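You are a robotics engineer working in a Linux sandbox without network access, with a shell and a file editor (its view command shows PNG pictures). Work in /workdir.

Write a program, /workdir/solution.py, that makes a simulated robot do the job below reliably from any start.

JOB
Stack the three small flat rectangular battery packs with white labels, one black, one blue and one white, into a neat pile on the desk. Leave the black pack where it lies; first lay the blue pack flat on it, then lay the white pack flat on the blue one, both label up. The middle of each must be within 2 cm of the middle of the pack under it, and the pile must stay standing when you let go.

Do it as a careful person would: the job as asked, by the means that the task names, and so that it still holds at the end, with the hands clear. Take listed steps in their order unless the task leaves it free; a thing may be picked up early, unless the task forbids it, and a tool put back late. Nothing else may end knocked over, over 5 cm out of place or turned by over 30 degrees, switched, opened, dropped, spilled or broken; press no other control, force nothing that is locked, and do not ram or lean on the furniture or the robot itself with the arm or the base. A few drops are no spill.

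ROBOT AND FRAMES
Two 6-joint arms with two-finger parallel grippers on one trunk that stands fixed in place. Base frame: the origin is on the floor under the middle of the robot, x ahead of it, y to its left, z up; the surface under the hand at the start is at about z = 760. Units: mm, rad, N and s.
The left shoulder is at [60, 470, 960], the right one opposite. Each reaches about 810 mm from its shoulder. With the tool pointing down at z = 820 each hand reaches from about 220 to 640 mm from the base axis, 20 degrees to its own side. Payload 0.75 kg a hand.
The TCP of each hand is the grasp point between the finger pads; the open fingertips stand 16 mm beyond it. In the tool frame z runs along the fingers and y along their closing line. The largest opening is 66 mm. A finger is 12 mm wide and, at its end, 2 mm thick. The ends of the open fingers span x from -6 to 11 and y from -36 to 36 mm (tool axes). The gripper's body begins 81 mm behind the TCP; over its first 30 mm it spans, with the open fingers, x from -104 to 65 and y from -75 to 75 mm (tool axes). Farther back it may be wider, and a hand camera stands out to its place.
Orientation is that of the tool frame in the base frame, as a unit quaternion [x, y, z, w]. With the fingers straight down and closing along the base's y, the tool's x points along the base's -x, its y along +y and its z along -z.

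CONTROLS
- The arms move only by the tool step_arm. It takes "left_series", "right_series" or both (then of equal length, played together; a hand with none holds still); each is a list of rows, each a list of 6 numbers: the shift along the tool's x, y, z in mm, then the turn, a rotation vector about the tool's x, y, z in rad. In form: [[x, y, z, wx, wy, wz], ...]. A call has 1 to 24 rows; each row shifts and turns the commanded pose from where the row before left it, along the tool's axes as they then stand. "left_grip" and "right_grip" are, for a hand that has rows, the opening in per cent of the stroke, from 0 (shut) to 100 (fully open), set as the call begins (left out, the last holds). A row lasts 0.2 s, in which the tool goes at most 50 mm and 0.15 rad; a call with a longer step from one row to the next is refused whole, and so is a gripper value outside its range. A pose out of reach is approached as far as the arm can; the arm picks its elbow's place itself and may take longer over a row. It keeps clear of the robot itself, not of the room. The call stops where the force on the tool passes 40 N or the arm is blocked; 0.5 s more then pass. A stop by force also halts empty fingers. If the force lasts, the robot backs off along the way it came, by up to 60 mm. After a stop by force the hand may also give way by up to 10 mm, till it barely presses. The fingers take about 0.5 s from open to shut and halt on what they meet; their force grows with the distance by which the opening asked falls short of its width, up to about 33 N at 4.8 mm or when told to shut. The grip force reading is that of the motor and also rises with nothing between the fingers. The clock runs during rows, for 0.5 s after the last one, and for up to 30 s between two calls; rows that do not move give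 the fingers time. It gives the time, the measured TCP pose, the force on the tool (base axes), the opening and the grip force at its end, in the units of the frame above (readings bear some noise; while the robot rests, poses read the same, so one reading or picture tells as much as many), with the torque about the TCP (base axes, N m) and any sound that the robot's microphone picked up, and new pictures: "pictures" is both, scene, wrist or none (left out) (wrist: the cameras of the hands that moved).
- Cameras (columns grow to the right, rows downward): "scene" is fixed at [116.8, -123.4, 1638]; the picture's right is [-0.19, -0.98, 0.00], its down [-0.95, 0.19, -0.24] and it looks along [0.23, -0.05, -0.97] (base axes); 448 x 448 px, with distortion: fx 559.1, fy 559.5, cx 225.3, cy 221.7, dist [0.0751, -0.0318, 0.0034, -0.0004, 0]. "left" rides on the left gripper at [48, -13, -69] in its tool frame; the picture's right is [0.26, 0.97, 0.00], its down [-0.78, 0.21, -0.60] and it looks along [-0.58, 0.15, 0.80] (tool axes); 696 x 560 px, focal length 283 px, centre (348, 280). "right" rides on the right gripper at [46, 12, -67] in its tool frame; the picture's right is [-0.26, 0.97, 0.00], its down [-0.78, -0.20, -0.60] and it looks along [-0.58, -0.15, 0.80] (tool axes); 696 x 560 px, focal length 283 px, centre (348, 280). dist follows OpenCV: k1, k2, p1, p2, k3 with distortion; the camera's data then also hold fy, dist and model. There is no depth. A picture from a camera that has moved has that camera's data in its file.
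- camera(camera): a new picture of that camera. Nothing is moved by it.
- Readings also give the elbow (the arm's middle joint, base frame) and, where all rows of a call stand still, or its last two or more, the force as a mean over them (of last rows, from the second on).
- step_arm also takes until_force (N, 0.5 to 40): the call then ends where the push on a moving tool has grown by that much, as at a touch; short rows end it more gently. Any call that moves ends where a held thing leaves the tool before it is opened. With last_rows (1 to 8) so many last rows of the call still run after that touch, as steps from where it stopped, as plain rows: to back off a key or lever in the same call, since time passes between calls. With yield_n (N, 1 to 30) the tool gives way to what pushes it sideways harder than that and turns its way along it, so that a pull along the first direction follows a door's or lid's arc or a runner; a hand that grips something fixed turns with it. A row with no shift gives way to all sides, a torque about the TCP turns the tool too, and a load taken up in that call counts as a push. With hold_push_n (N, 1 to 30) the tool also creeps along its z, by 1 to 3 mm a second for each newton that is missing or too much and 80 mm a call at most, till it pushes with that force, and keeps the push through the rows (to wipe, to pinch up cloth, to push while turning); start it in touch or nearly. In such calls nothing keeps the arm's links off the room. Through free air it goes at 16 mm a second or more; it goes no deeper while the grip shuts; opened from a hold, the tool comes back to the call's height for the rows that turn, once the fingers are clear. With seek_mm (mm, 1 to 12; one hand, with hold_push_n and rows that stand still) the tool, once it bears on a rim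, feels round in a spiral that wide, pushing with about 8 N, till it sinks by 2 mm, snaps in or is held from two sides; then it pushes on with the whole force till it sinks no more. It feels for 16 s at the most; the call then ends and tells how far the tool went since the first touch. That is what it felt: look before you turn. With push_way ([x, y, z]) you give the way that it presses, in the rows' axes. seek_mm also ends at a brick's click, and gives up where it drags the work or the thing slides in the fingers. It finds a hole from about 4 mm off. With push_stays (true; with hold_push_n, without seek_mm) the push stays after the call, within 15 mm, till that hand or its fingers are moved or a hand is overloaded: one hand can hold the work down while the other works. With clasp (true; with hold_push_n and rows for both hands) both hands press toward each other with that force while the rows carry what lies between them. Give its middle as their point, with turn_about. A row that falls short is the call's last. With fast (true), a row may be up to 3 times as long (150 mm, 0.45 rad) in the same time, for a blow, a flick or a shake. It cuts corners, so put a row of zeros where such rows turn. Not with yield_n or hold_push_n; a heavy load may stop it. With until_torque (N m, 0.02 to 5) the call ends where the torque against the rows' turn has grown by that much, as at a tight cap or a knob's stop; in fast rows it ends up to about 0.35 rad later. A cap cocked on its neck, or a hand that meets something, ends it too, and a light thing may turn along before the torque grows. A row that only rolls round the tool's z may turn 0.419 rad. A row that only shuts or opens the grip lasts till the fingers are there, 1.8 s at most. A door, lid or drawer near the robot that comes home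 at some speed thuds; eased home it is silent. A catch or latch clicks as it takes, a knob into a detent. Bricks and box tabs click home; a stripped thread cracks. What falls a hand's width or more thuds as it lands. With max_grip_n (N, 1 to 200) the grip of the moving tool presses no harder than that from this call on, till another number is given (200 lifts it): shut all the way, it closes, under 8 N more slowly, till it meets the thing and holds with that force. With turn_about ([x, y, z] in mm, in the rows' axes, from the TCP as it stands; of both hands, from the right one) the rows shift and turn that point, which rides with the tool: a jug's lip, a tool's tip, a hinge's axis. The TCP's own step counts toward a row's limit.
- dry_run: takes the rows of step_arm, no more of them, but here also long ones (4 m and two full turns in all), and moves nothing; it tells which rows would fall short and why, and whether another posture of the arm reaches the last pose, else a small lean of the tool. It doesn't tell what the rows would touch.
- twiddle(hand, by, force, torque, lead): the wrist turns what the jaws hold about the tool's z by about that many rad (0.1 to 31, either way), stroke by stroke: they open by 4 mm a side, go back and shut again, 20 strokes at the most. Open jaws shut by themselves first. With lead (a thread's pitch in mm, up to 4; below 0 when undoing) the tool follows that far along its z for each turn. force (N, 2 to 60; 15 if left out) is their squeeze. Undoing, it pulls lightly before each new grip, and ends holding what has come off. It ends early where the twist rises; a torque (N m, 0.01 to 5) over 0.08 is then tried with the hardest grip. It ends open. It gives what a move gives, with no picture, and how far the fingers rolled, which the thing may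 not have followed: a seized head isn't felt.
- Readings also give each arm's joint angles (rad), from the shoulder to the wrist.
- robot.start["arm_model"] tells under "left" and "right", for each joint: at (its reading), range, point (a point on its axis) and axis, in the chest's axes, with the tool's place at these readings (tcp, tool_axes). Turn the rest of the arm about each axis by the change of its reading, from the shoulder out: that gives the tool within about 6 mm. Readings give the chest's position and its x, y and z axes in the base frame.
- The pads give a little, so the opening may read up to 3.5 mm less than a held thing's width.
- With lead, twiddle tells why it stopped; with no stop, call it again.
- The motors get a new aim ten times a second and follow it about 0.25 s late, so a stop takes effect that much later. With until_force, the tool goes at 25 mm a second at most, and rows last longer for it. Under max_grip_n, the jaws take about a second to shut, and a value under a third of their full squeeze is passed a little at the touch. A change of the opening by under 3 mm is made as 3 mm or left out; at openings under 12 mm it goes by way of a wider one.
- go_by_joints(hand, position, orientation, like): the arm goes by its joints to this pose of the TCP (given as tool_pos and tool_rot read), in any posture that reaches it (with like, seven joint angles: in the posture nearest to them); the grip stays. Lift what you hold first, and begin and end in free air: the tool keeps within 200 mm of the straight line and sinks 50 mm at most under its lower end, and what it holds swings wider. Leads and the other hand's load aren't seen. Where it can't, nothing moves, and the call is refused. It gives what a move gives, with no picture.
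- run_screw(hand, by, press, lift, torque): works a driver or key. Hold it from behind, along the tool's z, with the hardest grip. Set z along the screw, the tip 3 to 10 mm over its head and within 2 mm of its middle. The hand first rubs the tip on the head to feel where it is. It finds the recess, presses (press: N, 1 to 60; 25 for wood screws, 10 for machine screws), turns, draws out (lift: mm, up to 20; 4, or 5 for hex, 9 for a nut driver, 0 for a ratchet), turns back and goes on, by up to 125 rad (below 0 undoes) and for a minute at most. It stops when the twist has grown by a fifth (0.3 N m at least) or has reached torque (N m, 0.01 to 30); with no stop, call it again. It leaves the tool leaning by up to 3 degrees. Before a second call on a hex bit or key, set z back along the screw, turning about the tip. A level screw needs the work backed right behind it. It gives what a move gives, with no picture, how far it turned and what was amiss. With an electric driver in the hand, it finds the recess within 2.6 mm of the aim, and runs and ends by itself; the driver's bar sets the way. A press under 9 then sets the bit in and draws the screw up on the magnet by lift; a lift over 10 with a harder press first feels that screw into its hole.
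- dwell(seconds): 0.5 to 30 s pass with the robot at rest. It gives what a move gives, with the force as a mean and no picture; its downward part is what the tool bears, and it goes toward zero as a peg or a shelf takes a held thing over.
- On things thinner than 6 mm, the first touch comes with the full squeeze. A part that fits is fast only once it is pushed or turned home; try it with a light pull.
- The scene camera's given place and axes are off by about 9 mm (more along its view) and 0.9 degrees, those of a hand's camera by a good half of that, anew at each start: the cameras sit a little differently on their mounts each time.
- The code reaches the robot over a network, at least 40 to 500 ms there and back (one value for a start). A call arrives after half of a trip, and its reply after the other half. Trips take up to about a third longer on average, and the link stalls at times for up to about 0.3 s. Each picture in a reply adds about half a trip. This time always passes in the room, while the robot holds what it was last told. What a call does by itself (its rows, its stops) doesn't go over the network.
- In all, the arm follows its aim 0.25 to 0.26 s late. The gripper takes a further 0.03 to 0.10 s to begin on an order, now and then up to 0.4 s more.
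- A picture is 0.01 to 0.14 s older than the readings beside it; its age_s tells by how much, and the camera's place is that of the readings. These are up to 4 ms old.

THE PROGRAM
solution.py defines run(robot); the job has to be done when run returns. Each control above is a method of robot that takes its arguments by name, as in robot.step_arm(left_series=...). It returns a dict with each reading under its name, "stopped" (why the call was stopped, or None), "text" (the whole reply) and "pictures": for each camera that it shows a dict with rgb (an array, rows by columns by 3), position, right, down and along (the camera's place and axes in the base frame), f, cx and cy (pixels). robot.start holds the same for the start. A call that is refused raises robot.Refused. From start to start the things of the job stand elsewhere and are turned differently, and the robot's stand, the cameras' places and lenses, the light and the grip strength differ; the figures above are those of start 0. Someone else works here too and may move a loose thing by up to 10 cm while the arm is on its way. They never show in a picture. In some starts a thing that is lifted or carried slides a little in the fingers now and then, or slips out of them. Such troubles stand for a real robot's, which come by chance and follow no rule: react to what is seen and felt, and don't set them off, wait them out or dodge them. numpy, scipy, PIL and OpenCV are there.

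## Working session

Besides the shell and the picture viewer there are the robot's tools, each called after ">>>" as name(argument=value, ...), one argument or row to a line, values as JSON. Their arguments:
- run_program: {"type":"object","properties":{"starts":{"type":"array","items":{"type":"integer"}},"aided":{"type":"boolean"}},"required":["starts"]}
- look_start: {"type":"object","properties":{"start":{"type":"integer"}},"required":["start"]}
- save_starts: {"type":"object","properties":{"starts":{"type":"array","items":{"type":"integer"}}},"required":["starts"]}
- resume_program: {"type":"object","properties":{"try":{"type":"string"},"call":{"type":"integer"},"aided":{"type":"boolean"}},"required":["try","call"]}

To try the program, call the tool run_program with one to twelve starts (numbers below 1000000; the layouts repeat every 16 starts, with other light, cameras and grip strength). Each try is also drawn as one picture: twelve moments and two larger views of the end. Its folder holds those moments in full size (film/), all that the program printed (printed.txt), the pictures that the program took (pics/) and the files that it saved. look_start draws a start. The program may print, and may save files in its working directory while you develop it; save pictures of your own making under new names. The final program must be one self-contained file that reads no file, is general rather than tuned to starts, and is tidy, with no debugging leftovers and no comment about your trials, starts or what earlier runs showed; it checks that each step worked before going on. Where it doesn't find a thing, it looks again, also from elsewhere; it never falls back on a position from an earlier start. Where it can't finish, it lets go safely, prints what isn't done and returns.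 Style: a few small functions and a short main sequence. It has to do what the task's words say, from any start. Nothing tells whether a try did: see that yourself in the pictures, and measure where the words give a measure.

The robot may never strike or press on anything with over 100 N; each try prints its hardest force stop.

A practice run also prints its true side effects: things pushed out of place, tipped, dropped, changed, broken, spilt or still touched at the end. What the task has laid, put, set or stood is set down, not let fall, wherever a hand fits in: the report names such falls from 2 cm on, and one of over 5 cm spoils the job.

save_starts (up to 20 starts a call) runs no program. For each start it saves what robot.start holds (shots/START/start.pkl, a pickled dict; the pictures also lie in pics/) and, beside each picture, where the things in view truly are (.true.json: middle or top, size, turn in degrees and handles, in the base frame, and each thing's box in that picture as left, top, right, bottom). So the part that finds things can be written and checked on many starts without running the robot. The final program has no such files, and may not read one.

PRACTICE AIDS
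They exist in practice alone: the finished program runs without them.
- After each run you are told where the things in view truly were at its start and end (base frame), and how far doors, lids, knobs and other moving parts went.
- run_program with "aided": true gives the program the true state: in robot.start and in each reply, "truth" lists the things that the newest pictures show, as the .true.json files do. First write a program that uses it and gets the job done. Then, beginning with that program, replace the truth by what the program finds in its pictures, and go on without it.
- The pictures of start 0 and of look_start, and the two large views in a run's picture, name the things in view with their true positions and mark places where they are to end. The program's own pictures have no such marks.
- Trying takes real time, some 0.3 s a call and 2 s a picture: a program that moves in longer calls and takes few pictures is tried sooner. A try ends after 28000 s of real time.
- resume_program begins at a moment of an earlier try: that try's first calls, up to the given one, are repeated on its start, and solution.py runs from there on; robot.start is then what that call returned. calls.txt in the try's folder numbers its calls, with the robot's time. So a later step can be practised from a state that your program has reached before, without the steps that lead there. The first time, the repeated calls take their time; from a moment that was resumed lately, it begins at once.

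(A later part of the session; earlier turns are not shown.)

View /tmp/w0.png

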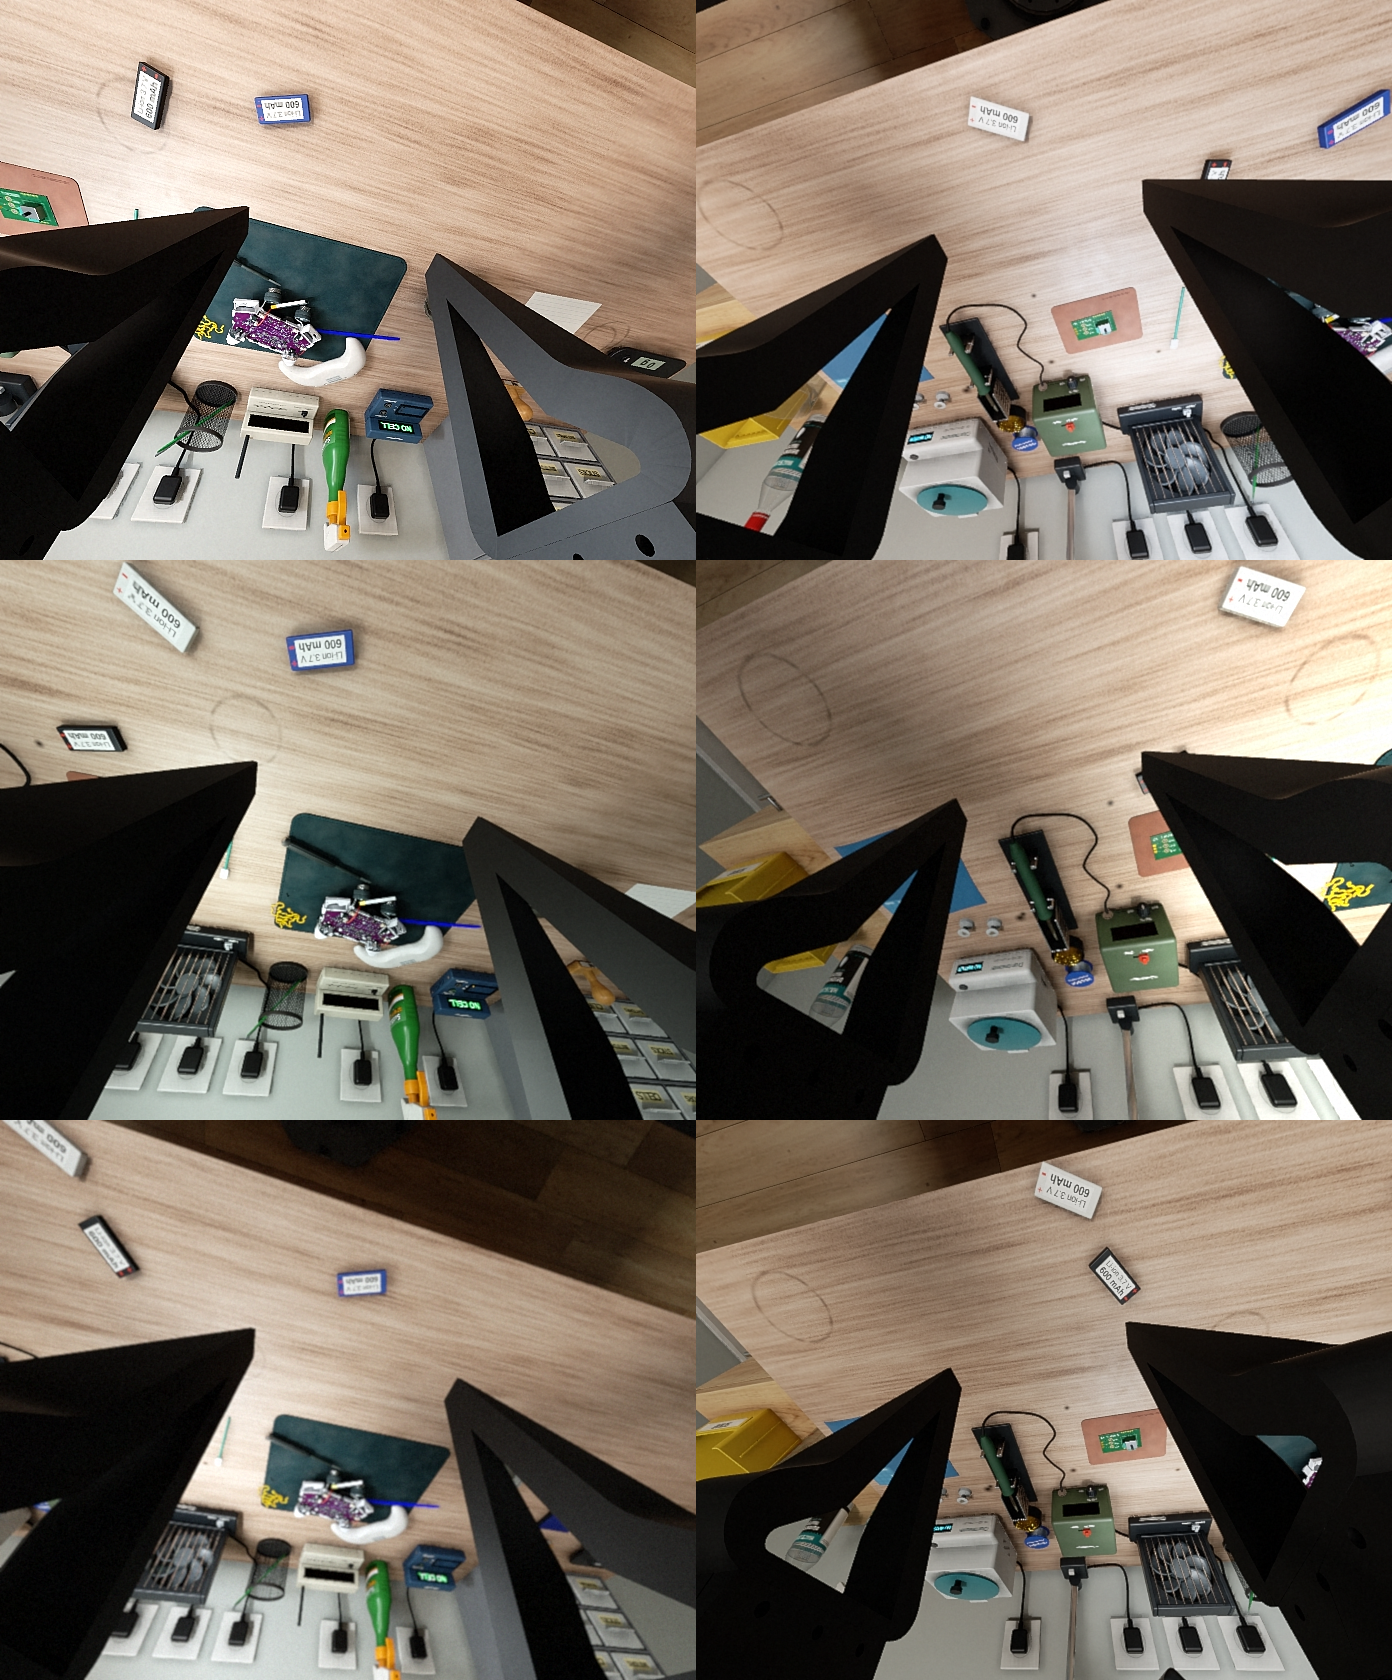

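```bash
cd /workdir; cat > /tmp/a.py <<'E'
import pickle, json, numpy as np, cv2
from scipy.spatial.transform import Rotation as Ro
np.set_printoptions(precision=3,suppress=True,linewidth=200)
for i in range(20):
    s=pickle.load(open(f'shots/{i}/start.pkl','rb'))
    for h in ['left','right']:
        p=s['pictures'][h]; R=Ro.from_quat(s[h+'_tool_rot']).as_matrix(); t=np.array(s[h+'_tool_pos'])
        C=np.array([p['right'],p['down'],p['along']]).T
        print(i,h,R.T@(p['position']-t),(R.T@C).T.ravel())
crops=[]
for i in range(8):
    s=pickle.load(open(f'shots/{i}/start.pkl','rb'))
    crops.append(np.hstack([cv2.resize((255*(s['pictures'][h]['rgb'][150:330,180:520]/255.)**.55).astype(np.uint8),None,fx=2,fy=2,interpolation=cv2.INTER_CUBIC) for h in ['left','right']]))
cv2.imwrite('/tmp/f.png',np.vstack(crops[:4])[:,:,::-1])
E
python3 /tmp/a.py
```

```text
0 left [ 48.725 -11.835 -68.584] [ 0.256  0.967  0.    -0.776  0.206 -0.597 -0.577  0.152  0.803]
0 right [ 46.51   12.459 -66.755] [-0.255  0.967  0.    -0.776 -0.205 -0.596 -0.576 -0.153  0.803]
1 left [ 48.999 -13.684 -68.6  ] [ 0.255  0.967 -0.    -0.775  0.204 -0.598 -0.578  0.152  0.802]
1 right [ 48.412  12.714 -68.541] [-0.258  0.966 -0.001 -0.775 -0.207 -0.598 -0.578 -0.153  0.802]
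2 left [ 48.327 -11.484 -68.585] [ 0.256  0.967 -0.001 -0.777  0.205 -0.595 -0.575  0.153  0.804]
2 right [ 47.924  13.144 -68.726] [-0.256  0.967  0.003 -0.776 -0.204 -0.597 -0.577 -0.155  0.802]
3 left [ 47.658 -14.207 -68.572] [ 0.256  0.967  0.001 -0.775  0.206 -0.598 -0.578  0.152  0.802]
3 right [ 47.827  12.081 -68.793] [-0.257  0.967  0.001 -0.774 -0.205 -0.599 -0.579 -0.155  0.801]
4 left [ 48.325 -10.911 -68.328] [ 0.257  0.967 -0.    -0.776  0.206 -0.596 -0.576  0.153  0.803]
4 right [ 48.013  13.45  -68.723] [-0.256  0.967  0.001 -0.776 -0.204 -0.597 -0.577 -0.154  0.802]
5 left [ 48.451 -13.887 -68.699] [ 0.255  0.967  0.001 -0.775  0.205 -0.597 -0.578  0.152  0.802]
5 right [ 48.151  12.149 -68.716] [-0.255  0.967  0.001 -0.776 -0.204 -0.597 -0.577 -0.153  0.802]
6 left [ 46.45  -12.374 -68.684] [ 0.256  0.967  0.    -0.775  0.206 -0.598 -0.578  0.153  0.801]
6 right [ 47.224  12.606 -68.653] [-0.256  0.967 -0.001 -0.774 -0.206 -0.598 -0.579 -0.153  0.801]
7 left [ 46.088 -12.249 -68.643] [ 0.255  0.967  0.    -0.776  0.205 -0.596 -0.576  0.152  0.803]
7 right [ 46.987  12.481 -68.595] [-0.257  0.966  0.001 -0.776 -0.206 -0.596 -0.576 -0.154  0.803]
8 left [ 46.45  -12.05  -68.629] [ 0.254  0.967 -0.001 -0.776  0.204 -0.596 -0.577  0.152  0.803]
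8 right [ 47.313  12.674 -68.774] [-0.256  0.967 -0.001 -0.775 -0.206 -0.597 -0.577 -0.152  0.802]
9 left [ 47.748 -14.415 -68.368] [ 0.257  0.967 -0.003 -0.776  0.204 -0.597 -0.576  0.155  0.802]
9 right [ 48.012  12.05  -68.612] [-0.256  0.967 -0.001 -0.776 -0.206 -0.596 -0.577 -0.152  0.803]
10 left [ 47.147 -14.227 -68.182] [ 0.257  0.967 -0.001 -0.776  0.205 -0.596 -0.576  0.154  0.803]
10 right [ 47.3    11.926 -68.596] [-0.257  0.966 -0.001 -0.776 -0.207 -0.596 -0.576 -0.152  0.803]
11 left [ 48.864 -12.122 -68.664] [ 0.256  0.967 -0.001 -0.776  0.205 -0.597 -0.576  0.154  0.802]
11 right [ 48.114  12.91  -68.945] [-0.256  0.967  0.001 -0.775 -0.205 -0.597 -0.577 -0.154  0.802]
12 left [ 49.083 -13.687 -68.39 ] [ 0.255  0.967 -0.001 -0.776  0.205 -0.596 -0.576  0.153  0.803]
12 right [ 48.649  12.376 -68.566] [-0.256  0.967 -0.002 -0.775 -0.206 -0.598 -0.578 -0.151  0.802]
13 left [ 46.748 -13.989 -68.413] [ 0.255  0.967 -0.    -0.776  0.205 -0.596 -0.576  0.152  0.803]
13 right [ 47.313  11.812 -68.739] [-0.255  0.967 -0.    -0.776 -0.205 -0.596 -0.577 -0.152  0.803]
14 left [ 45.848 -12.215 -68.361] [ 0.256  0.967  0.001 -0.777  0.206 -0.595 -0.575  0.152  0.804]
14 right [ 47.385  12.589 -68.306] [-0.254  0.967  0.001 -0.775 -0.204 -0.598 -0.578 -0.152  0.802]
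15 left [ 49.121 -12.116 -68.033] [ 0.255  0.967 -0.001 -0.775  0.204 -0.598 -0.578  0.153  0.802]
15 right [ 48.162  13.083 -68.601] [-0.258  0.966 -0.    -0.776 -0.207 -0.596 -0.576 -0.153  0.803]
16 left [ 46.462 -12.069 -68.488] [ 0.257  0.966 -0.001 -0.776  0.205 -0.597 -0.577  0.154  0.802]
16 right [ 46.988  12.794 -68.819] [-0.256  0.967  0.    -0.776 -0.205 -0.597 -0.577 -0.153  0.803]
17 left [ 48.764 -11.684 -68.587] [ 0.255  0.967  0.001 -0.776  0.206 -0.596 -0.576  0.152  0.803]
17 right [ 48.086  13.109 -68.647] [-0.258  0.966  0.001 -0.775 -0.207 -0.597 -0.577 -0.155  0.802]
18 left [ 46.864 -11.443 -68.528] [ 0.256  0.967 -0.002 -0.776  0.204 -0.597 -0.577  0.155  0.802]
18 right [ 47.087  12.906 -68.751] [-0.256  0.967 -0.001 -0.776 -0.206 -0.596 -0.576 -0.152  0.803]
19 left [ 48.588 -12.65  -68.621] [ 0.258  0.966 -0.002 -0.776  0.206 -0.596 -0.575  0.156  0.803]
19 right [ 48.326  12.544 -68.818] [-0.255  0.967 -0.003 -0.776 -0.206 -0.596 -0.577 -0.15   0.803]
```

View /tmp/f.png

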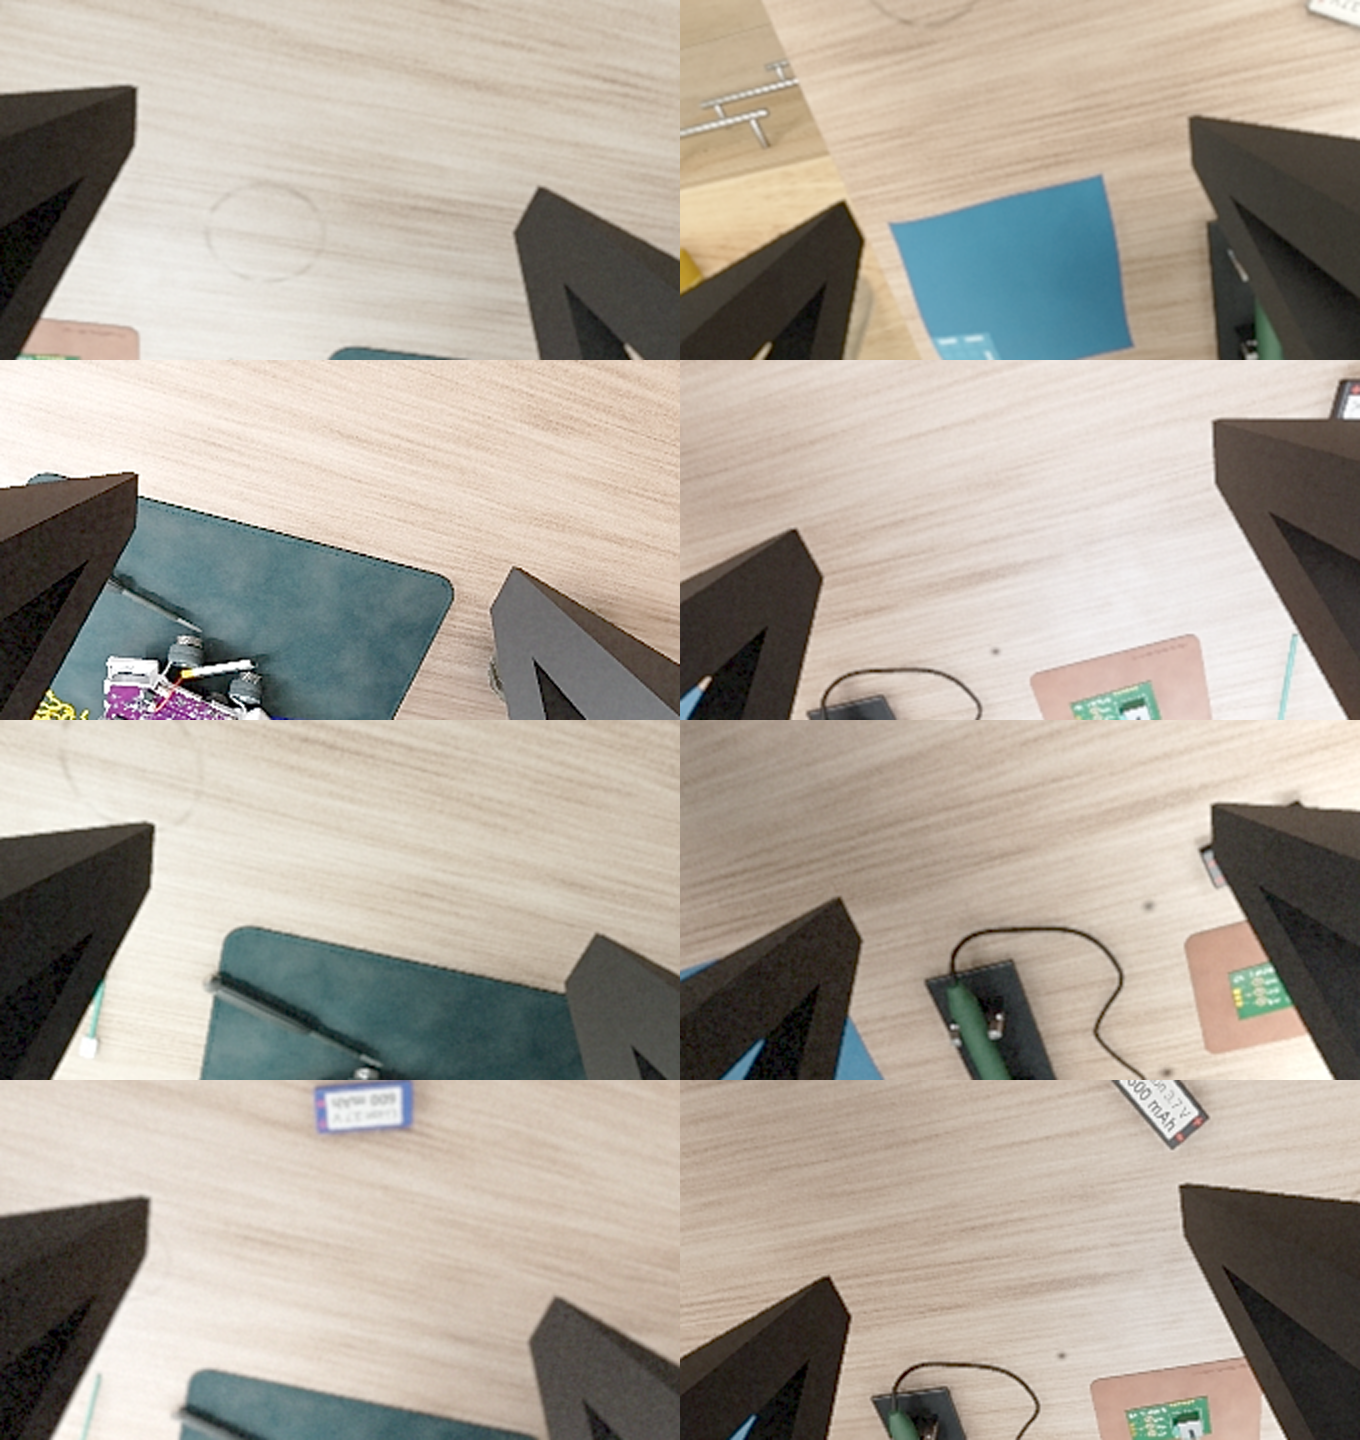

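```bash
cd /workdir; cat > solution.py <<'E'
import numpy as np, pickle
from scipy.spatial.transform import Rotation as Ro
np.set_printoptions(precision=2,suppress=True,linewidth=200)
LOG=[]
def pose(r,h):
    T=np.eye(4); T[:3,:3]=Ro.from_quat(r[h+'_tool_rot']).as_matrix(); T[:3,3]=r[h+'_tool_pos']; return T
def down(p,yaw):
    T=np.eye(4); T[:3,:3]=Ro.from_euler('z',yaw).as_matrix()@np.diag([-1.,1,-1]); T[:3,3]=p; return T
def rows(A,B,v=30,w=0.12):
    rv=Ro.from_matrix(A[:3,:3].T@B[:3,:3]).as_rotvec(); d=B[:3,3]-A[:3,3]
    n=int(max(1,np.ceil(np.linalg.norm(d)/v),np.ceil(np.linalg.norm(rv)/w)))
    out=[];R=A[:3,:3]
    for i in range(n):
        out.append(list(R.T@d/n)+list(rv/n)); R=R@Ro.from_rotvec(rv/n).as_matrix()
    return out
def run(robot):
    h='left'
    r=robot.start
    tr={o['name']:o for o in r['truth']} if isinstance(r['truth'],list) else r['truth']
    print(tr['blue cell pack'])
    b=tr['blue cell pack']; c=np.array(b['centre']); yaw=np.radians(b['yaw'])
    st={'cmd':pose(r,h)}
    def go(T,tag,hold=1,**kw):
        rr=rows(st['cmd'],T)+[[0]*6]*hold
        r=robot.step_arm(**{h+'_series':rr},**kw)
        st['cmd']=T.copy(); M=pose(r,h)
        print(tag,'t',r['time_s'],'cmd',T[:3,3],'err',M[:3,3]-T[:3,3],'rot',np.degrees(Ro.from_matrix(M[:3,:3]@T[:3,:3].T).as_rotvec()),'F',r[h+'_force'],'w',r[h+'_width'],r[h+'_grip_force'],r['stopped'])
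        LOG.append((tag,T.copy(),r))
        return r
    for i in range(3): go(st['cmd'],'still')
    def at(z,dx=0,dy=0):
        T=down([c[0],c[1],z],yaw); T[:3,3]+=T[:3,:3]@[dx,dy,0]; return T
    r=go(at(880),'880',pictures='both'); print(r['text'])
    go(at(880),'still');go(at(880),'still',hold=5)
    go(at(840),'840',pictures='wrist')
    go(at(815),'815',pictures='wrist')
    for i in range(1,7): go(at(815+2*i),'up')
    for i in range(1,9): go(at(827-2*i),'down')
    for i in range(1,7): go(at(811,2*i),'x+')
    for i in range(1,9): go(at(811,12-2*i),'x-')
    for i in range(1,7): go(at(811,-4,2*i),'y+')
    for i in range(1,9): go(at(811,-4,12-2*i),'y-')
    go(at(811),'811',pictures='wrist')
    for z in range(800,770,-3): go(at(z),'desc',pictures='wrist' if z%2==0 else 'none')
    go(at(850),'850',pictures='wrist')
    pickle.dump(LOG,open('log.pkl','wb'))
E
```

```text
(no output)
```

>>> run_program(
  starts=[0],
  aided=true,
)

```text
start 0: the program ran to its end; ended at 70 s after 62 calls; force stops 0; side effects: none; picture: runs/002_start0/film.png
truly, at the start (base frame, mm): blue cell pack middle [354.0, -5.0, 765.0], turned -70.0 degrees; black cell pack middle [370.0, -114.0, 765.0], turned 30.0 degrees; white cell pack middle [453.0, -217.0, 765.0], turned -120.0 degrees; cleaning cloth middle [608.0, -452.0, 761.0], its own corners [[526.0, -373.0, 761.0], [529.0, -530.0, 761.0], [686.0, -530.0, 761.0], [683.0, -372.0, 761.0]], 100% lying open; soldering iron middle [655.0, -280.0, 798.0], turned 90.0 degrees; black precision screwdriver middle [647.0, 163.0, 769.0], turned 161.0 degrees; green thumbstick board middle [640.0, -95.0, 772.0], turned -85.0 degrees; silicone heat mat middle [638.0, -88.0, 761.0], turned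 -88.0 degrees; soldering iron cord middle [621.0, -218.0, 766.0]; foam swab middle [662.0, 25.0, 763.0], turned -8.0 degrees; soldering iron stand middle [672.0, -280.0, 782.0], turned -90.0 degrees; used thumb cap middle [720.0, -425.0, 770.0], turned -90.0 degrees; used thumb cap middle [730.0, -380.0, 770.0], turned -90.0 degrees; white direction pad middle [730.0, -485.0, 764.0], turned -70.0 degrees; grey-faced rumble motor middle [689.0, 218.0, 772.0], turned -86.0 degrees; pouch battery middle [697.0, 245.0, 773.0], turned -62.0 degrees
truly, at the end (base frame, mm): blue cell pack middle [354.0, -5.0, 765.0], turned -70.0 degrees; black cell pack middle [370.0, -114.0, 765.0], turned 30.0 degrees; white cell pack middle [453.0, -217.0, 765.0], turned -120.0 degrees; silicone heat mat middle [638.0, -88.0, 761.0], turned -88.0 degrees; green thumbstick board middle [640.0, -95.0, 772.0], turned -85.0 degrees; black precision screwdriver middle [647.0, 163.0, 769.0], turned 161.0 degrees; foam swab middle [662.0, 25.0, 763.0], turned -8.0 degrees; cleaning cloth middle [608.0, -452.0, 761.0], its own corners [[526.0, -373.0, 761.0], [529.0, -530.0, 761.0], [686.0, -530.0, 761.0], [683.0, -372.0, 761.0]], 100% lying open; soldering iron middle [655.0, -280.0, 798.0], turned 90.0 degrees; soldering iron cord middle [621.0, -218.0, 766.0]; soldering iron stand middle [672.0, -280.0, 782.0], turned -90.0 degrees; used thumb cap middle [720.0, -425.0, 770.0], turned -90.0 degrees; used thumb cap middle [730.0, -380.0, 770.0], turned -90.0 degrees; soldering temperature dial middle [733.0, -150.0, 780.0], turned to 130.0 degrees (shut 0.0, open 250.0); wire clip middle [764.0, 100.0, 764.0], turned -90.0 degrees; white direction pad middle [730.0, -485.0, 764.0], turned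 -70.0 degrees
truly, parts that move: soldering temperature dial turns from 0 (shut) to 250 (open) degrees: 130 at the start, 130 to 130 on the way, 130 at the end
.4 ] rot [-0.29 -0.22  0.2 ] F [-15.5, 23.6, 0.7] w 66.0 0.0 None
y+ t 47.9 cmd [366.64  -4.65 811.  ] err [-1.74 -0.85  5.1 ] rot [-0.29 -0.22  0.11] F [-15.8, 23.2, 1.2] w 66.0 0.1 None
y- t 49.0 cmd [364.77  -5.34 811.  ] err [ 0.33 -0.26  4.6 ] rot [-0.29 -0.22  0.2 ] F [-7.0, 10.9, 1.9] w 66.0 0.0 None
y- t 50.0 cmd [362.89  -6.02 811.  ] err [2.11 0.32 4.6 ] rot [-0.29 -0.22  0.11] F [-8.7, 13.8, 1.3] w 66.0 0.0 None
y- t 51.1 cmd [361.01  -6.71 811.  ] err [ 2.19 -0.09  4.6 ] rot [-0.13 -0.19  0.11] F [-0.6, 2.4, 2.1] w 66.0 0.1 None
y- t 52.2 cmd [359.13  -7.39 811.  ] err [ 2.57 -0.31  4.2 ] rot [-0.13 -0.19  0.11] F [-0.6, 0.7, 1.7] w 66.0 0.0 None
y- t 53.2 cmd [357.25  -8.07 811.  ] err [ 2.45 -0.63  3.7 ] rot [-0.13 -0.19  0.11] F [7.8, -10.2, 3.9] w 66.0 0.0 None
y- t 54.3 cmd [355.37  -8.76 811.  ] err [ 1.83 -0.84  2.8 ] rot [-0.07 -0.09  0.11] F [8.1, -11.5, 2.4] w 66.0 0.1 None
y- t 55.3 cmd [353.49  -9.44 811.  ] err [ 2.11 -0.06  0.8 ] rot [0.16 0.03 0.11] F [8.6, -13.8, 2.2] w 66.0 0.1 None
y- t 56.4 cmd [351.61 -10.13 811.  ] err [ 1.29  0.23 -1.1 ] rot [0.16 0.03 0.11] F [9.8, -14.6, 1.3] w 66.0 0.1 None
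811 t 57.4 cmd [354.  -5. 811.] err [-2.9 -0.2 -9. ] rot [0.9  0.49 0.2 ] F [12.8, -20.6, -2.0] w 66.0 0.0 None
desc t 58.6 cmd [354.  -5. 800.] err [-1.6 -1.6 -0.9] rot [0.16 0.03 0.2 ] F [8.3, -14.4, 1.1] w 66.0 0.0 None
desc t 59.8 cmd [354.  -5. 797.] err [-1.  -1.8  1.5] rot [ 0.03 -0.16  0.2 ] F [7.5, -12.2, 1.6] w 66.0 0.1 None
desc t 60.8 cmd [354.  -5. 794.] err [-0.1 -2.5  4.5] rot [-0.29 -0.22  0.2 ] F [5.0, -8.1, 3.8] w 66.0 0.0 None
desc t 61.9 cmd [354.  -5. 791.] err [ 0.2 -2.9  7.1] rot [-0.45 -0.24  0.2 ] F [2.6, -5.8, 3.7] w 66.0 0.1 None
desc t 63.0 cmd [354.  -5. 788.] err [ 0.6 -3.7  9.6] rot [-0.58 -0.43  0.2 ] F [3.3, -6.3, 4.2] w 66.0 0.2 None
desc t 64.2 cmd [354.  -5. 785.] err [ 0.6 -3.5  9.4] rot [-0.74 -0.46  0.2 ] F [3.8, -6.9, 4.6] w 66.0 0.1 None
desc t 65.2 cmd [354.  -5. 782.] err [ 0.5 -3.3  8.6] rot [-0.58 -0.43  0.2 ] F [1.6, -2.4, 4.9] w 66.0 0.0 None
desc t 66.3 cmd [354.  -5. 779.] err [ 0.4 -3.   8.4] rot [-0.52 -0.34  0.2 ] F [-0.9, 0.7, 5.0] w 66.0 0.1 None
desc t 67.4 cmd [354.  -5. 776.] err [ 0.6 -3.   9.1] rot [-0.52 -0.34  0.2 ] F [-1.1, -0.5, 4.7] w 66.0 0.1 None
desc t 68.6 cmd [354.  -5. 773.] err [ 0.3 -2.3  7.8] rot [-0.29 -0.22  0.2 ] F [-3.5, 5.3, 5.1] w 66.0 0.1 None
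850 t 70.0 cmd [354.  -5. 850.] err [ -3.5   3.7 -19.5] rot [1.87 1.07 0.2 ] F [-0.4, 0.1, -8.2] w 66.0 0.0 None
```

```bash
cd /workdir; ls runs/002_start0 runs/002_start0/pics; cat runs/002_start0/printed.txt
```

```text
runs/002_start0:
calls.txt
film
film.png
log.pkl
pics
printed.txt
solution.py

runs/002_start0/pics:
000_left.json
000_left.png
000_right.json
000_right.png
000_scene.json
000_scene.png
004_left.json
004_left.png
004_scene.json
004_scene.png
007_left.json
007_left.png
008_left.json
008_left.png
060_left.json
060_left.png
061_left.json
061_left.png
064_left.json
064_left.png
066_left.json
066_left.png
068_left.json
068_left.png
071_left.json
071_left.png
073_left.json
073_left.png
{'name': 'blue cell pack', 'centre': [354.0, -5.0, 765.0], 'size': [54.0, 24.0, 10.0], 'yaw': -70.0, 'tilt': 0, 'foot_top_z': [760.0, 770.0]}
still t 1.0 cmd [353.   28.4 970.2] err [-0.2  0.3  0.1] rot [0. 0. 0.] F [-8.0, 10.9, -5.5] w 66.0 0.0 None
still t 2.1 cmd [353.   28.4 970.2] err [-0.1  0.2  0.3] rot [0. 0. 0.] F [-6.6, 10.4, -4.2] w 66.0 0.2 None
still t 3.1 cmd [353.   28.4 970.2] err [-0.1  0.2  0.4] rot [0. 0. 0.] F [-6.3, 10.9, -4.3] w 66.0 0.1 None
880 t 6.2 cmd [354.  -5. 880.] err [0.3 2.8 4.6] rot [0.16 0.03 0.68] F [-14.4, 24.0, -1.4] w 66.0 0.1 None
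time_s: 6.2
left_tool_pos: [354.3, -2.2, 884.6]
left_tool_rot: [0.569, 0.823, 0.001, -0.001]
left_force: [-14.4, 24.0, -1.4]
left_ft_torque: [0.39, 0.15, 0.03]
left_width: 66.0
left_grip_force: 0.1
left_joint angles: [1.014, 0.817, 0.0, 0.878, 0.0, 1.45, -0.197]
left_elbow: [196.9, 249.9, 1122.0]
right_tool_pos: [413.0, -387.2, 1031.8]
right_tool_rot: [-0.001, 1.0, -0.001, -0.005]
right_force: [3.3, 0.7, 2.7]
right_ft_torque: [-0.05, 0.19, 0.0]
right_width: 66.0
right_grip_force: 0.1
right_joint angles: [0.23, 0.021, 0.0, 1.641, 0.0, 1.492, 0.227]
right_elbow: [123.9, -455.0, 1259.1]
left joints allow a turn about the tool's z of: [2.793, -3.142]
chest position: [0.1, -0.0, 960.3]
chest axes: [[1.0, 0.0, 0.0], [0.0, 1.0, 0.0], [0.0, 0.0, 1.0]]
still t 7.4 cmd [354.  -5. 880.] err [0.4 2.5 4.8] rot [0.07 0.09 0.68] F [-12.4, 22.7, -1.8] w 66.0 0.0 None
still t 9.3 cmd [354.  -5. 880.] err [0.6 1.9 5.1] rot [0.07 0.09 0.62] F [-10.4, 19.2, -0.1] w 66.0 0.1 None
840 t 10.5 cmd [354.  -5. 840.] err [ 2.7 -1.8 10.1] rot [-0.74 -0.46  0.52] F [3.1, -4.5, 5.0] w 66.0 0.0 None
815 t 11.7 cmd [354.  -5. 815.] err [ 3.3 -2.5  9.6] rot [-0.74 -0.46  0.52] F [4.1, -5.8, 5.0] w 66.0 0.1 None
up t 12.8 cmd [354.  -5. 817.] err [ 3.1 -2.3  7.2] rot [-0.74 -0.46  0.52] F [0.1, 0.6, 3.7] w 66.0 0.1 None
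up t 13.9 cmd [354.  -5. 819.] err [ 2.6 -2.1  5. ] rot [-0.58 -0.43  0.52] F [1.8, -2.5, 2.8] w 66.0 0.1 None
up t 15.0 cmd [354.  -5. 821.] err [ 2.2 -1.7  2.7] rot [-0.45 -0.24  0.52] F [2.4, -4.3, 0.9] w 66.0 0.0 None
up t 16.0 cmd [354.  -5. 823.] err [ 1.9 -0.8  0.6] rot [-0.13 -0.19  0.36] F [0.8, -1.4, 0.0] w 66.0 0.0 None
up t 17.1 cmd [354.  -5. 825.] err [ 1.3  0.  -1.5] rot [0.   0.   0.36] F [0.6, -1.1, -0.5] w 66.0 0.0 None
up t 18.1 cmd [354.  -5. 827.] err [ 0.7  0.4 -3.4] rot [0.16 0.03 0.36] F [0.0, -0.7, -1.8] w 66.0 0.0 None
down t 19.2 cmd [354.  -5. 825.] err [ 0.6  0.3 -1.5] rot [0.16 0.03 0.36] F [4.6, -7.4, 0.6] w 66.0 0.0 None
down t 20.2 cmd [354.  -5. 823.] err [0.5 0.3 0.4] rot [0.16 0.03 0.36] F [6.7, -9.7, 1.3] w 66.0 0.1 None
down t 21.3 cmd [354.  -5. 821.] err [0.7 0.  2.2] rot [0.07 0.09 0.36] F [-0.5, 1.9, 1.5] w 66.0 0.0 None
down t 22.4 cmd [354.  -5. 819.] err [ 1.3 -0.8  4. ] rot [-0.13 -0.19  0.36] F [5.3, -8.5, 3.5] w 66.0 0.2 None
down t 23.4 cmd [354.  -5. 817.] err [ 1.6 -1.3  5.7] rot [-0.29 -0.22  0.36] F [2.3, -4.4, 4.3] w 66.0 0.0 None
down t 24.5 cmd [354.  -5. 815.] err [ 1.8 -1.9  7.2] rot [-0.42 -0.4   0.36] F [5.4, -8.7, 4.2] w 66.0 0.1 None
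down t 25.7 cmd [354.  -5. 813.] err [ 2.  -2.3  8.6] rot [-0.74 -0.46  0.36] F [3.4, -6.6, 5.4] w 66.0 0.2 None
down t 26.8 cmd [354.  -5. 811.] err [ 2.  -2.4  9.6] rot [-0.74 -0.46  0.36] F [4.5, -6.1, 5.3] w 66.0 0.0 None
x+ t 27.8 cmd [353.32  -3.12 811.  ] err [ 0.88 -1.68  4.  ] rot [-0.29 -0.22  0.36] F [5.6, -10.2, 3.8] w 66.0 0.1 None
x+ t 28.9 cmd [352.63  -1.24 811.  ] err [ 0.17 -1.26  0.1 ] rot [0.07 0.09 0.36] F [8.2, -12.9, 1.7] w 66.0 0.0 None
x+ t 29.9 cmd [351.95   0.64 811.  ] err [-0.95 -0.14 -5.2 ] rot [0.52 0.34 0.36] F [10.4, -18.1, 0.0] w 66.0 0.1 None
x+ t 31.0 cmd [351.26   2.52 811.  ] err [-2.16  0.98 -9.8 ] rot [0.97 0.58 0.36] F [12.9, -21.1, -3.1] w 66.0 0.0 None
x+ t 32.0 cmd [350.58   4.4  811.  ] err [ -3.38   2.   -14.3 ] rot [1.42 0.83 0.36] F [14.9, -24.7, -5.1] w 66.0 0.0 None
x+ t 33.1 cmd [349.9    6.28 811.  ] err [ -3.3    1.42 -14.3 ] rot [1.42 0.83 0.2 ] F [14.4, -24.4, -4.4] w 66.0 0.1 None
x- t 34.2 cmd [350.58   4.4  811.  ] err [ -3.88   3.4  -14.  ] rot [1.26 0.8  0.2 ] F [0.1, -2.2, -6.0] w 66.0 0.0 None
x- t 35.2 cmd [351.26   2.52 811.  ] err [-3.16  3.28 -9.7 ] rot [1.03 0.68 0.2 ] F [-6.5, 9.7, -5.0] w 66.0 0.1 None
x- t 36.3 cmd [351.95   0.64 811.  ] err [-1.85  1.96 -4.8 ] rot [0.61 0.27 0.2 ] F [-9.1, 15.4, -3.2] w 66.0 0.1 None
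x- t 37.4 cmd [352.63  -1.24 811.  ] err [-0.93  1.34 -0.8 ] rot [0.23 0.12 0.2 ] F [-11.5, 18.8, -2.1] w 66.0 0.0 None
x- t 38.4 cmd [353.32  -3.12 811.  ] err [-0.02  0.52  3.7 ] rot [-0.13 -0.19  0.2 ] F [-14.5, 23.6, 0.1] w 66.0 0.1 None
x- t 39.5 cmd [354.  -5. 811.] err [0.6 0.4 4.3] rot [-0.29 -0.22  0.2 ] F [-13.9, 23.1, 0.8] w 66.0 0.1 None
x- t 40.5 cmd [354.68  -6.88 811.  ] err [0.72 0.88 5.1 ] rot [-0.29 -0.22  0.2 ] F [-14.1, 24.8, 1.3] w 66.0 0.0 None
x- t 41.6 cmd [355.37  -8.76 811.  ] err [0.73 1.16 5.1 ] rot [-0.29 -0.22  0.2 ] F [-13.8, 25.1, 0.7] w 66.0 0.0 None
y+ t 42.7 cmd [357.25  -8.07 811.  ] err [-0.25 -0.73  5.3 ] rot [-0.29 -0.22  0.2 ] F [-12.0, 18.4, 1.5] w 66.0 0.0 None
y+ t 43.7 cmd [359.13  -7.39 811.  ] err [-1.73 -1.41  4.9 ] rot [-0.29 -0.22  0.2 ] F [-16.3, 24.5, 1.9] w 66.0 0.1 None
y+ t 44.8 cmd [361.01  -6.71 811.  ] err [-1.91 -1.39  5.3 ] rot [-0.29 -0.22  0.2 ] F [-16.2, 24.6, 0.9] w 66.0 0.1 None
y+ t 45.8 cmd [362.89  -6.02 811.  ] err [-1.69 -0.98  4.9 ] rot [-0.29 -0.22  0.2 ] F [-15.9, 23.4, 0.6] w 66.0 0.1 None
y+ t 46.9 cmd [364.77  -5.34 811.  ] err [-1.67 -1.06  4.4 ] rot [-0.29 -0.22  0.2 ] F [-15.5, 23.6, 0.7] w 66.0 0.0 None
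y+ t 47.9 cmd [366.64  -4.65 811.  ] err [-1.74 -0.85  5.1 ] rot [-0.29 -0.22  0.11] F [-15.8, 23.2, 1.2] w 66.0 0.1 None
y- t 49.0 cmd [364.77  -5.34 811.  ] err [ 0.33 -0.26  4.6 ] rot [-0.29 -0.22  0.2 ] F [-7.0, 10.9, 1.9] w 66.0 0.0 None
y- t 50.0 cmd [362.89  -6.02 811.  ] err [2.11 0.32 4.6 ] rot [-0.29 -0.22  0.11] F [-8.7, 13.8, 1.3] w 66.0 0.0 None
y- t 51.1 cmd [361.01  -6.71 811.  ] err [ 2.19 -0.09  4.6 ] rot [-0.13 -0.19  0.11] F [-0.6, 2.4, 2.1] w 66.0 0.1 None
y- t 52.2 cmd [359.13  -7.39 811.  ] err [ 2.57 -0.31  4.2 ] rot [-0.13 -0.19  0.11] F [-0.6, 0.7, 1.7] w 66.0 0.0 None
y- t 53.2 cmd [357.25  -8.07 811.  ] err [ 2.45 -0.63  3.7 ] rot [-0.13 -0.19  0.11] F [7.8, -10.2, 3.9] w 66.0 0.0 None
y- t 54.3 cmd [355.37  -8.76 811.  ] err [ 1.83 -0.84  2.8 ] rot [-0.07 -0.09  0.11] F [8.1, -11.5, 2.4] w 66.0 0.1 None
y- t 55.3 cmd [353.49  -9.44 811.  ] err [ 2.11 -0.06  0.8 ] rot [0.16 0.03 0.11] F [8.6, -13.8, 2.2] w 66.0 0.1 None
y- t 56.4 cmd [351.61 -10.13 811.  ] err [ 1.29  0.23 -1.1 ] rot [0.16 0.03 0.11] F [9.8, -14.6, 1.3] w 66.0 0.1 None
811 t 57.4 cmd [354.  -5. 811.] err [-2.9 -0.2 -9. ] rot [0.9  0.49 0.2 ] F [12.8, -20.6, -2.0] w 66.0 0.0 None
desc t 58.6 cmd [354.  -5. 800.] err [-1.6 -1.6 -0.9] rot [0.16 0.03 0.2 ] F [8.3, -14.4, 1.1] w 66.0 0.0 None
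desc t 59.8 cmd [354.  -5. 797.] err [-1.  -1.8  1.5] rot [ 0.03 -0.16  0.2 ] F [7.5, -12.2, 1.6] w 66.0 0.1 None
desc t 60.8 cmd [354.  -5. 794.] err [-0.1 -2.5  4.5] rot [-0.29 -0.22  0.2 ] F [5.0, -8.1, 3.8] w 66.0 0.0 None
desc t 61.9 cmd [354.  -5. 791.] err [ 0.2 -2.9  7.1] rot [-0.45 -0.24  0.2 ] F [2.6, -5.8, 3.7] w 66.0 0.1 None
desc t 63.0 cmd [354.  -5. 788.] err [ 0.6 -3.7  9.6] rot [-0.58 -0.43  0.2 ] F [3.3, -6.3, 4.2] w 66.0 0.2 None
desc t 64.2 cmd [354.  -5. 785.] err [ 0.6 -3.5  9.4] rot [-0.74 -0.46  0.2 ] F [3.8, -6.9, 4.6] w 66.0 0.1 None
desc t 65.2 cmd [354.  -5. 782.] err [ 0.5 -3.3  8.6] rot [-0.58 -0.43  0.2 ] F [1.6, -2.4, 4.9] w 66.0 0.0 None
desc t 66.3 cmd [354.  -5. 779.] err [ 0.4 -3.   8.4] rot [-0.52 -0.34  0.2 ] F [-0.9, 0.7, 5.0] w 66.0 0.1 None
desc t 67.4 cmd [354.  -5. 776.] err [ 0.6 -3.   9.1] rot [-0.52 -0.34  0.2 ] F [-1.1, -0.5, 4.7] w 66.0 0.1 None
desc t 68.6 cmd [354.  -5. 773.] err [ 0.3 -2.3  7.8] rot [-0.29 -0.22  0.2 ] F [-3.5, 5.3, 5.1] w 66.0 0.1 None
850 t 70.0 cmd [354.  -5. 850.] err [ -3.5   3.7 -19.5] rot [1.87 1.07 0.2 ] F [-0.4, 0.1, -8.2] w 66.0 0.0 None
```

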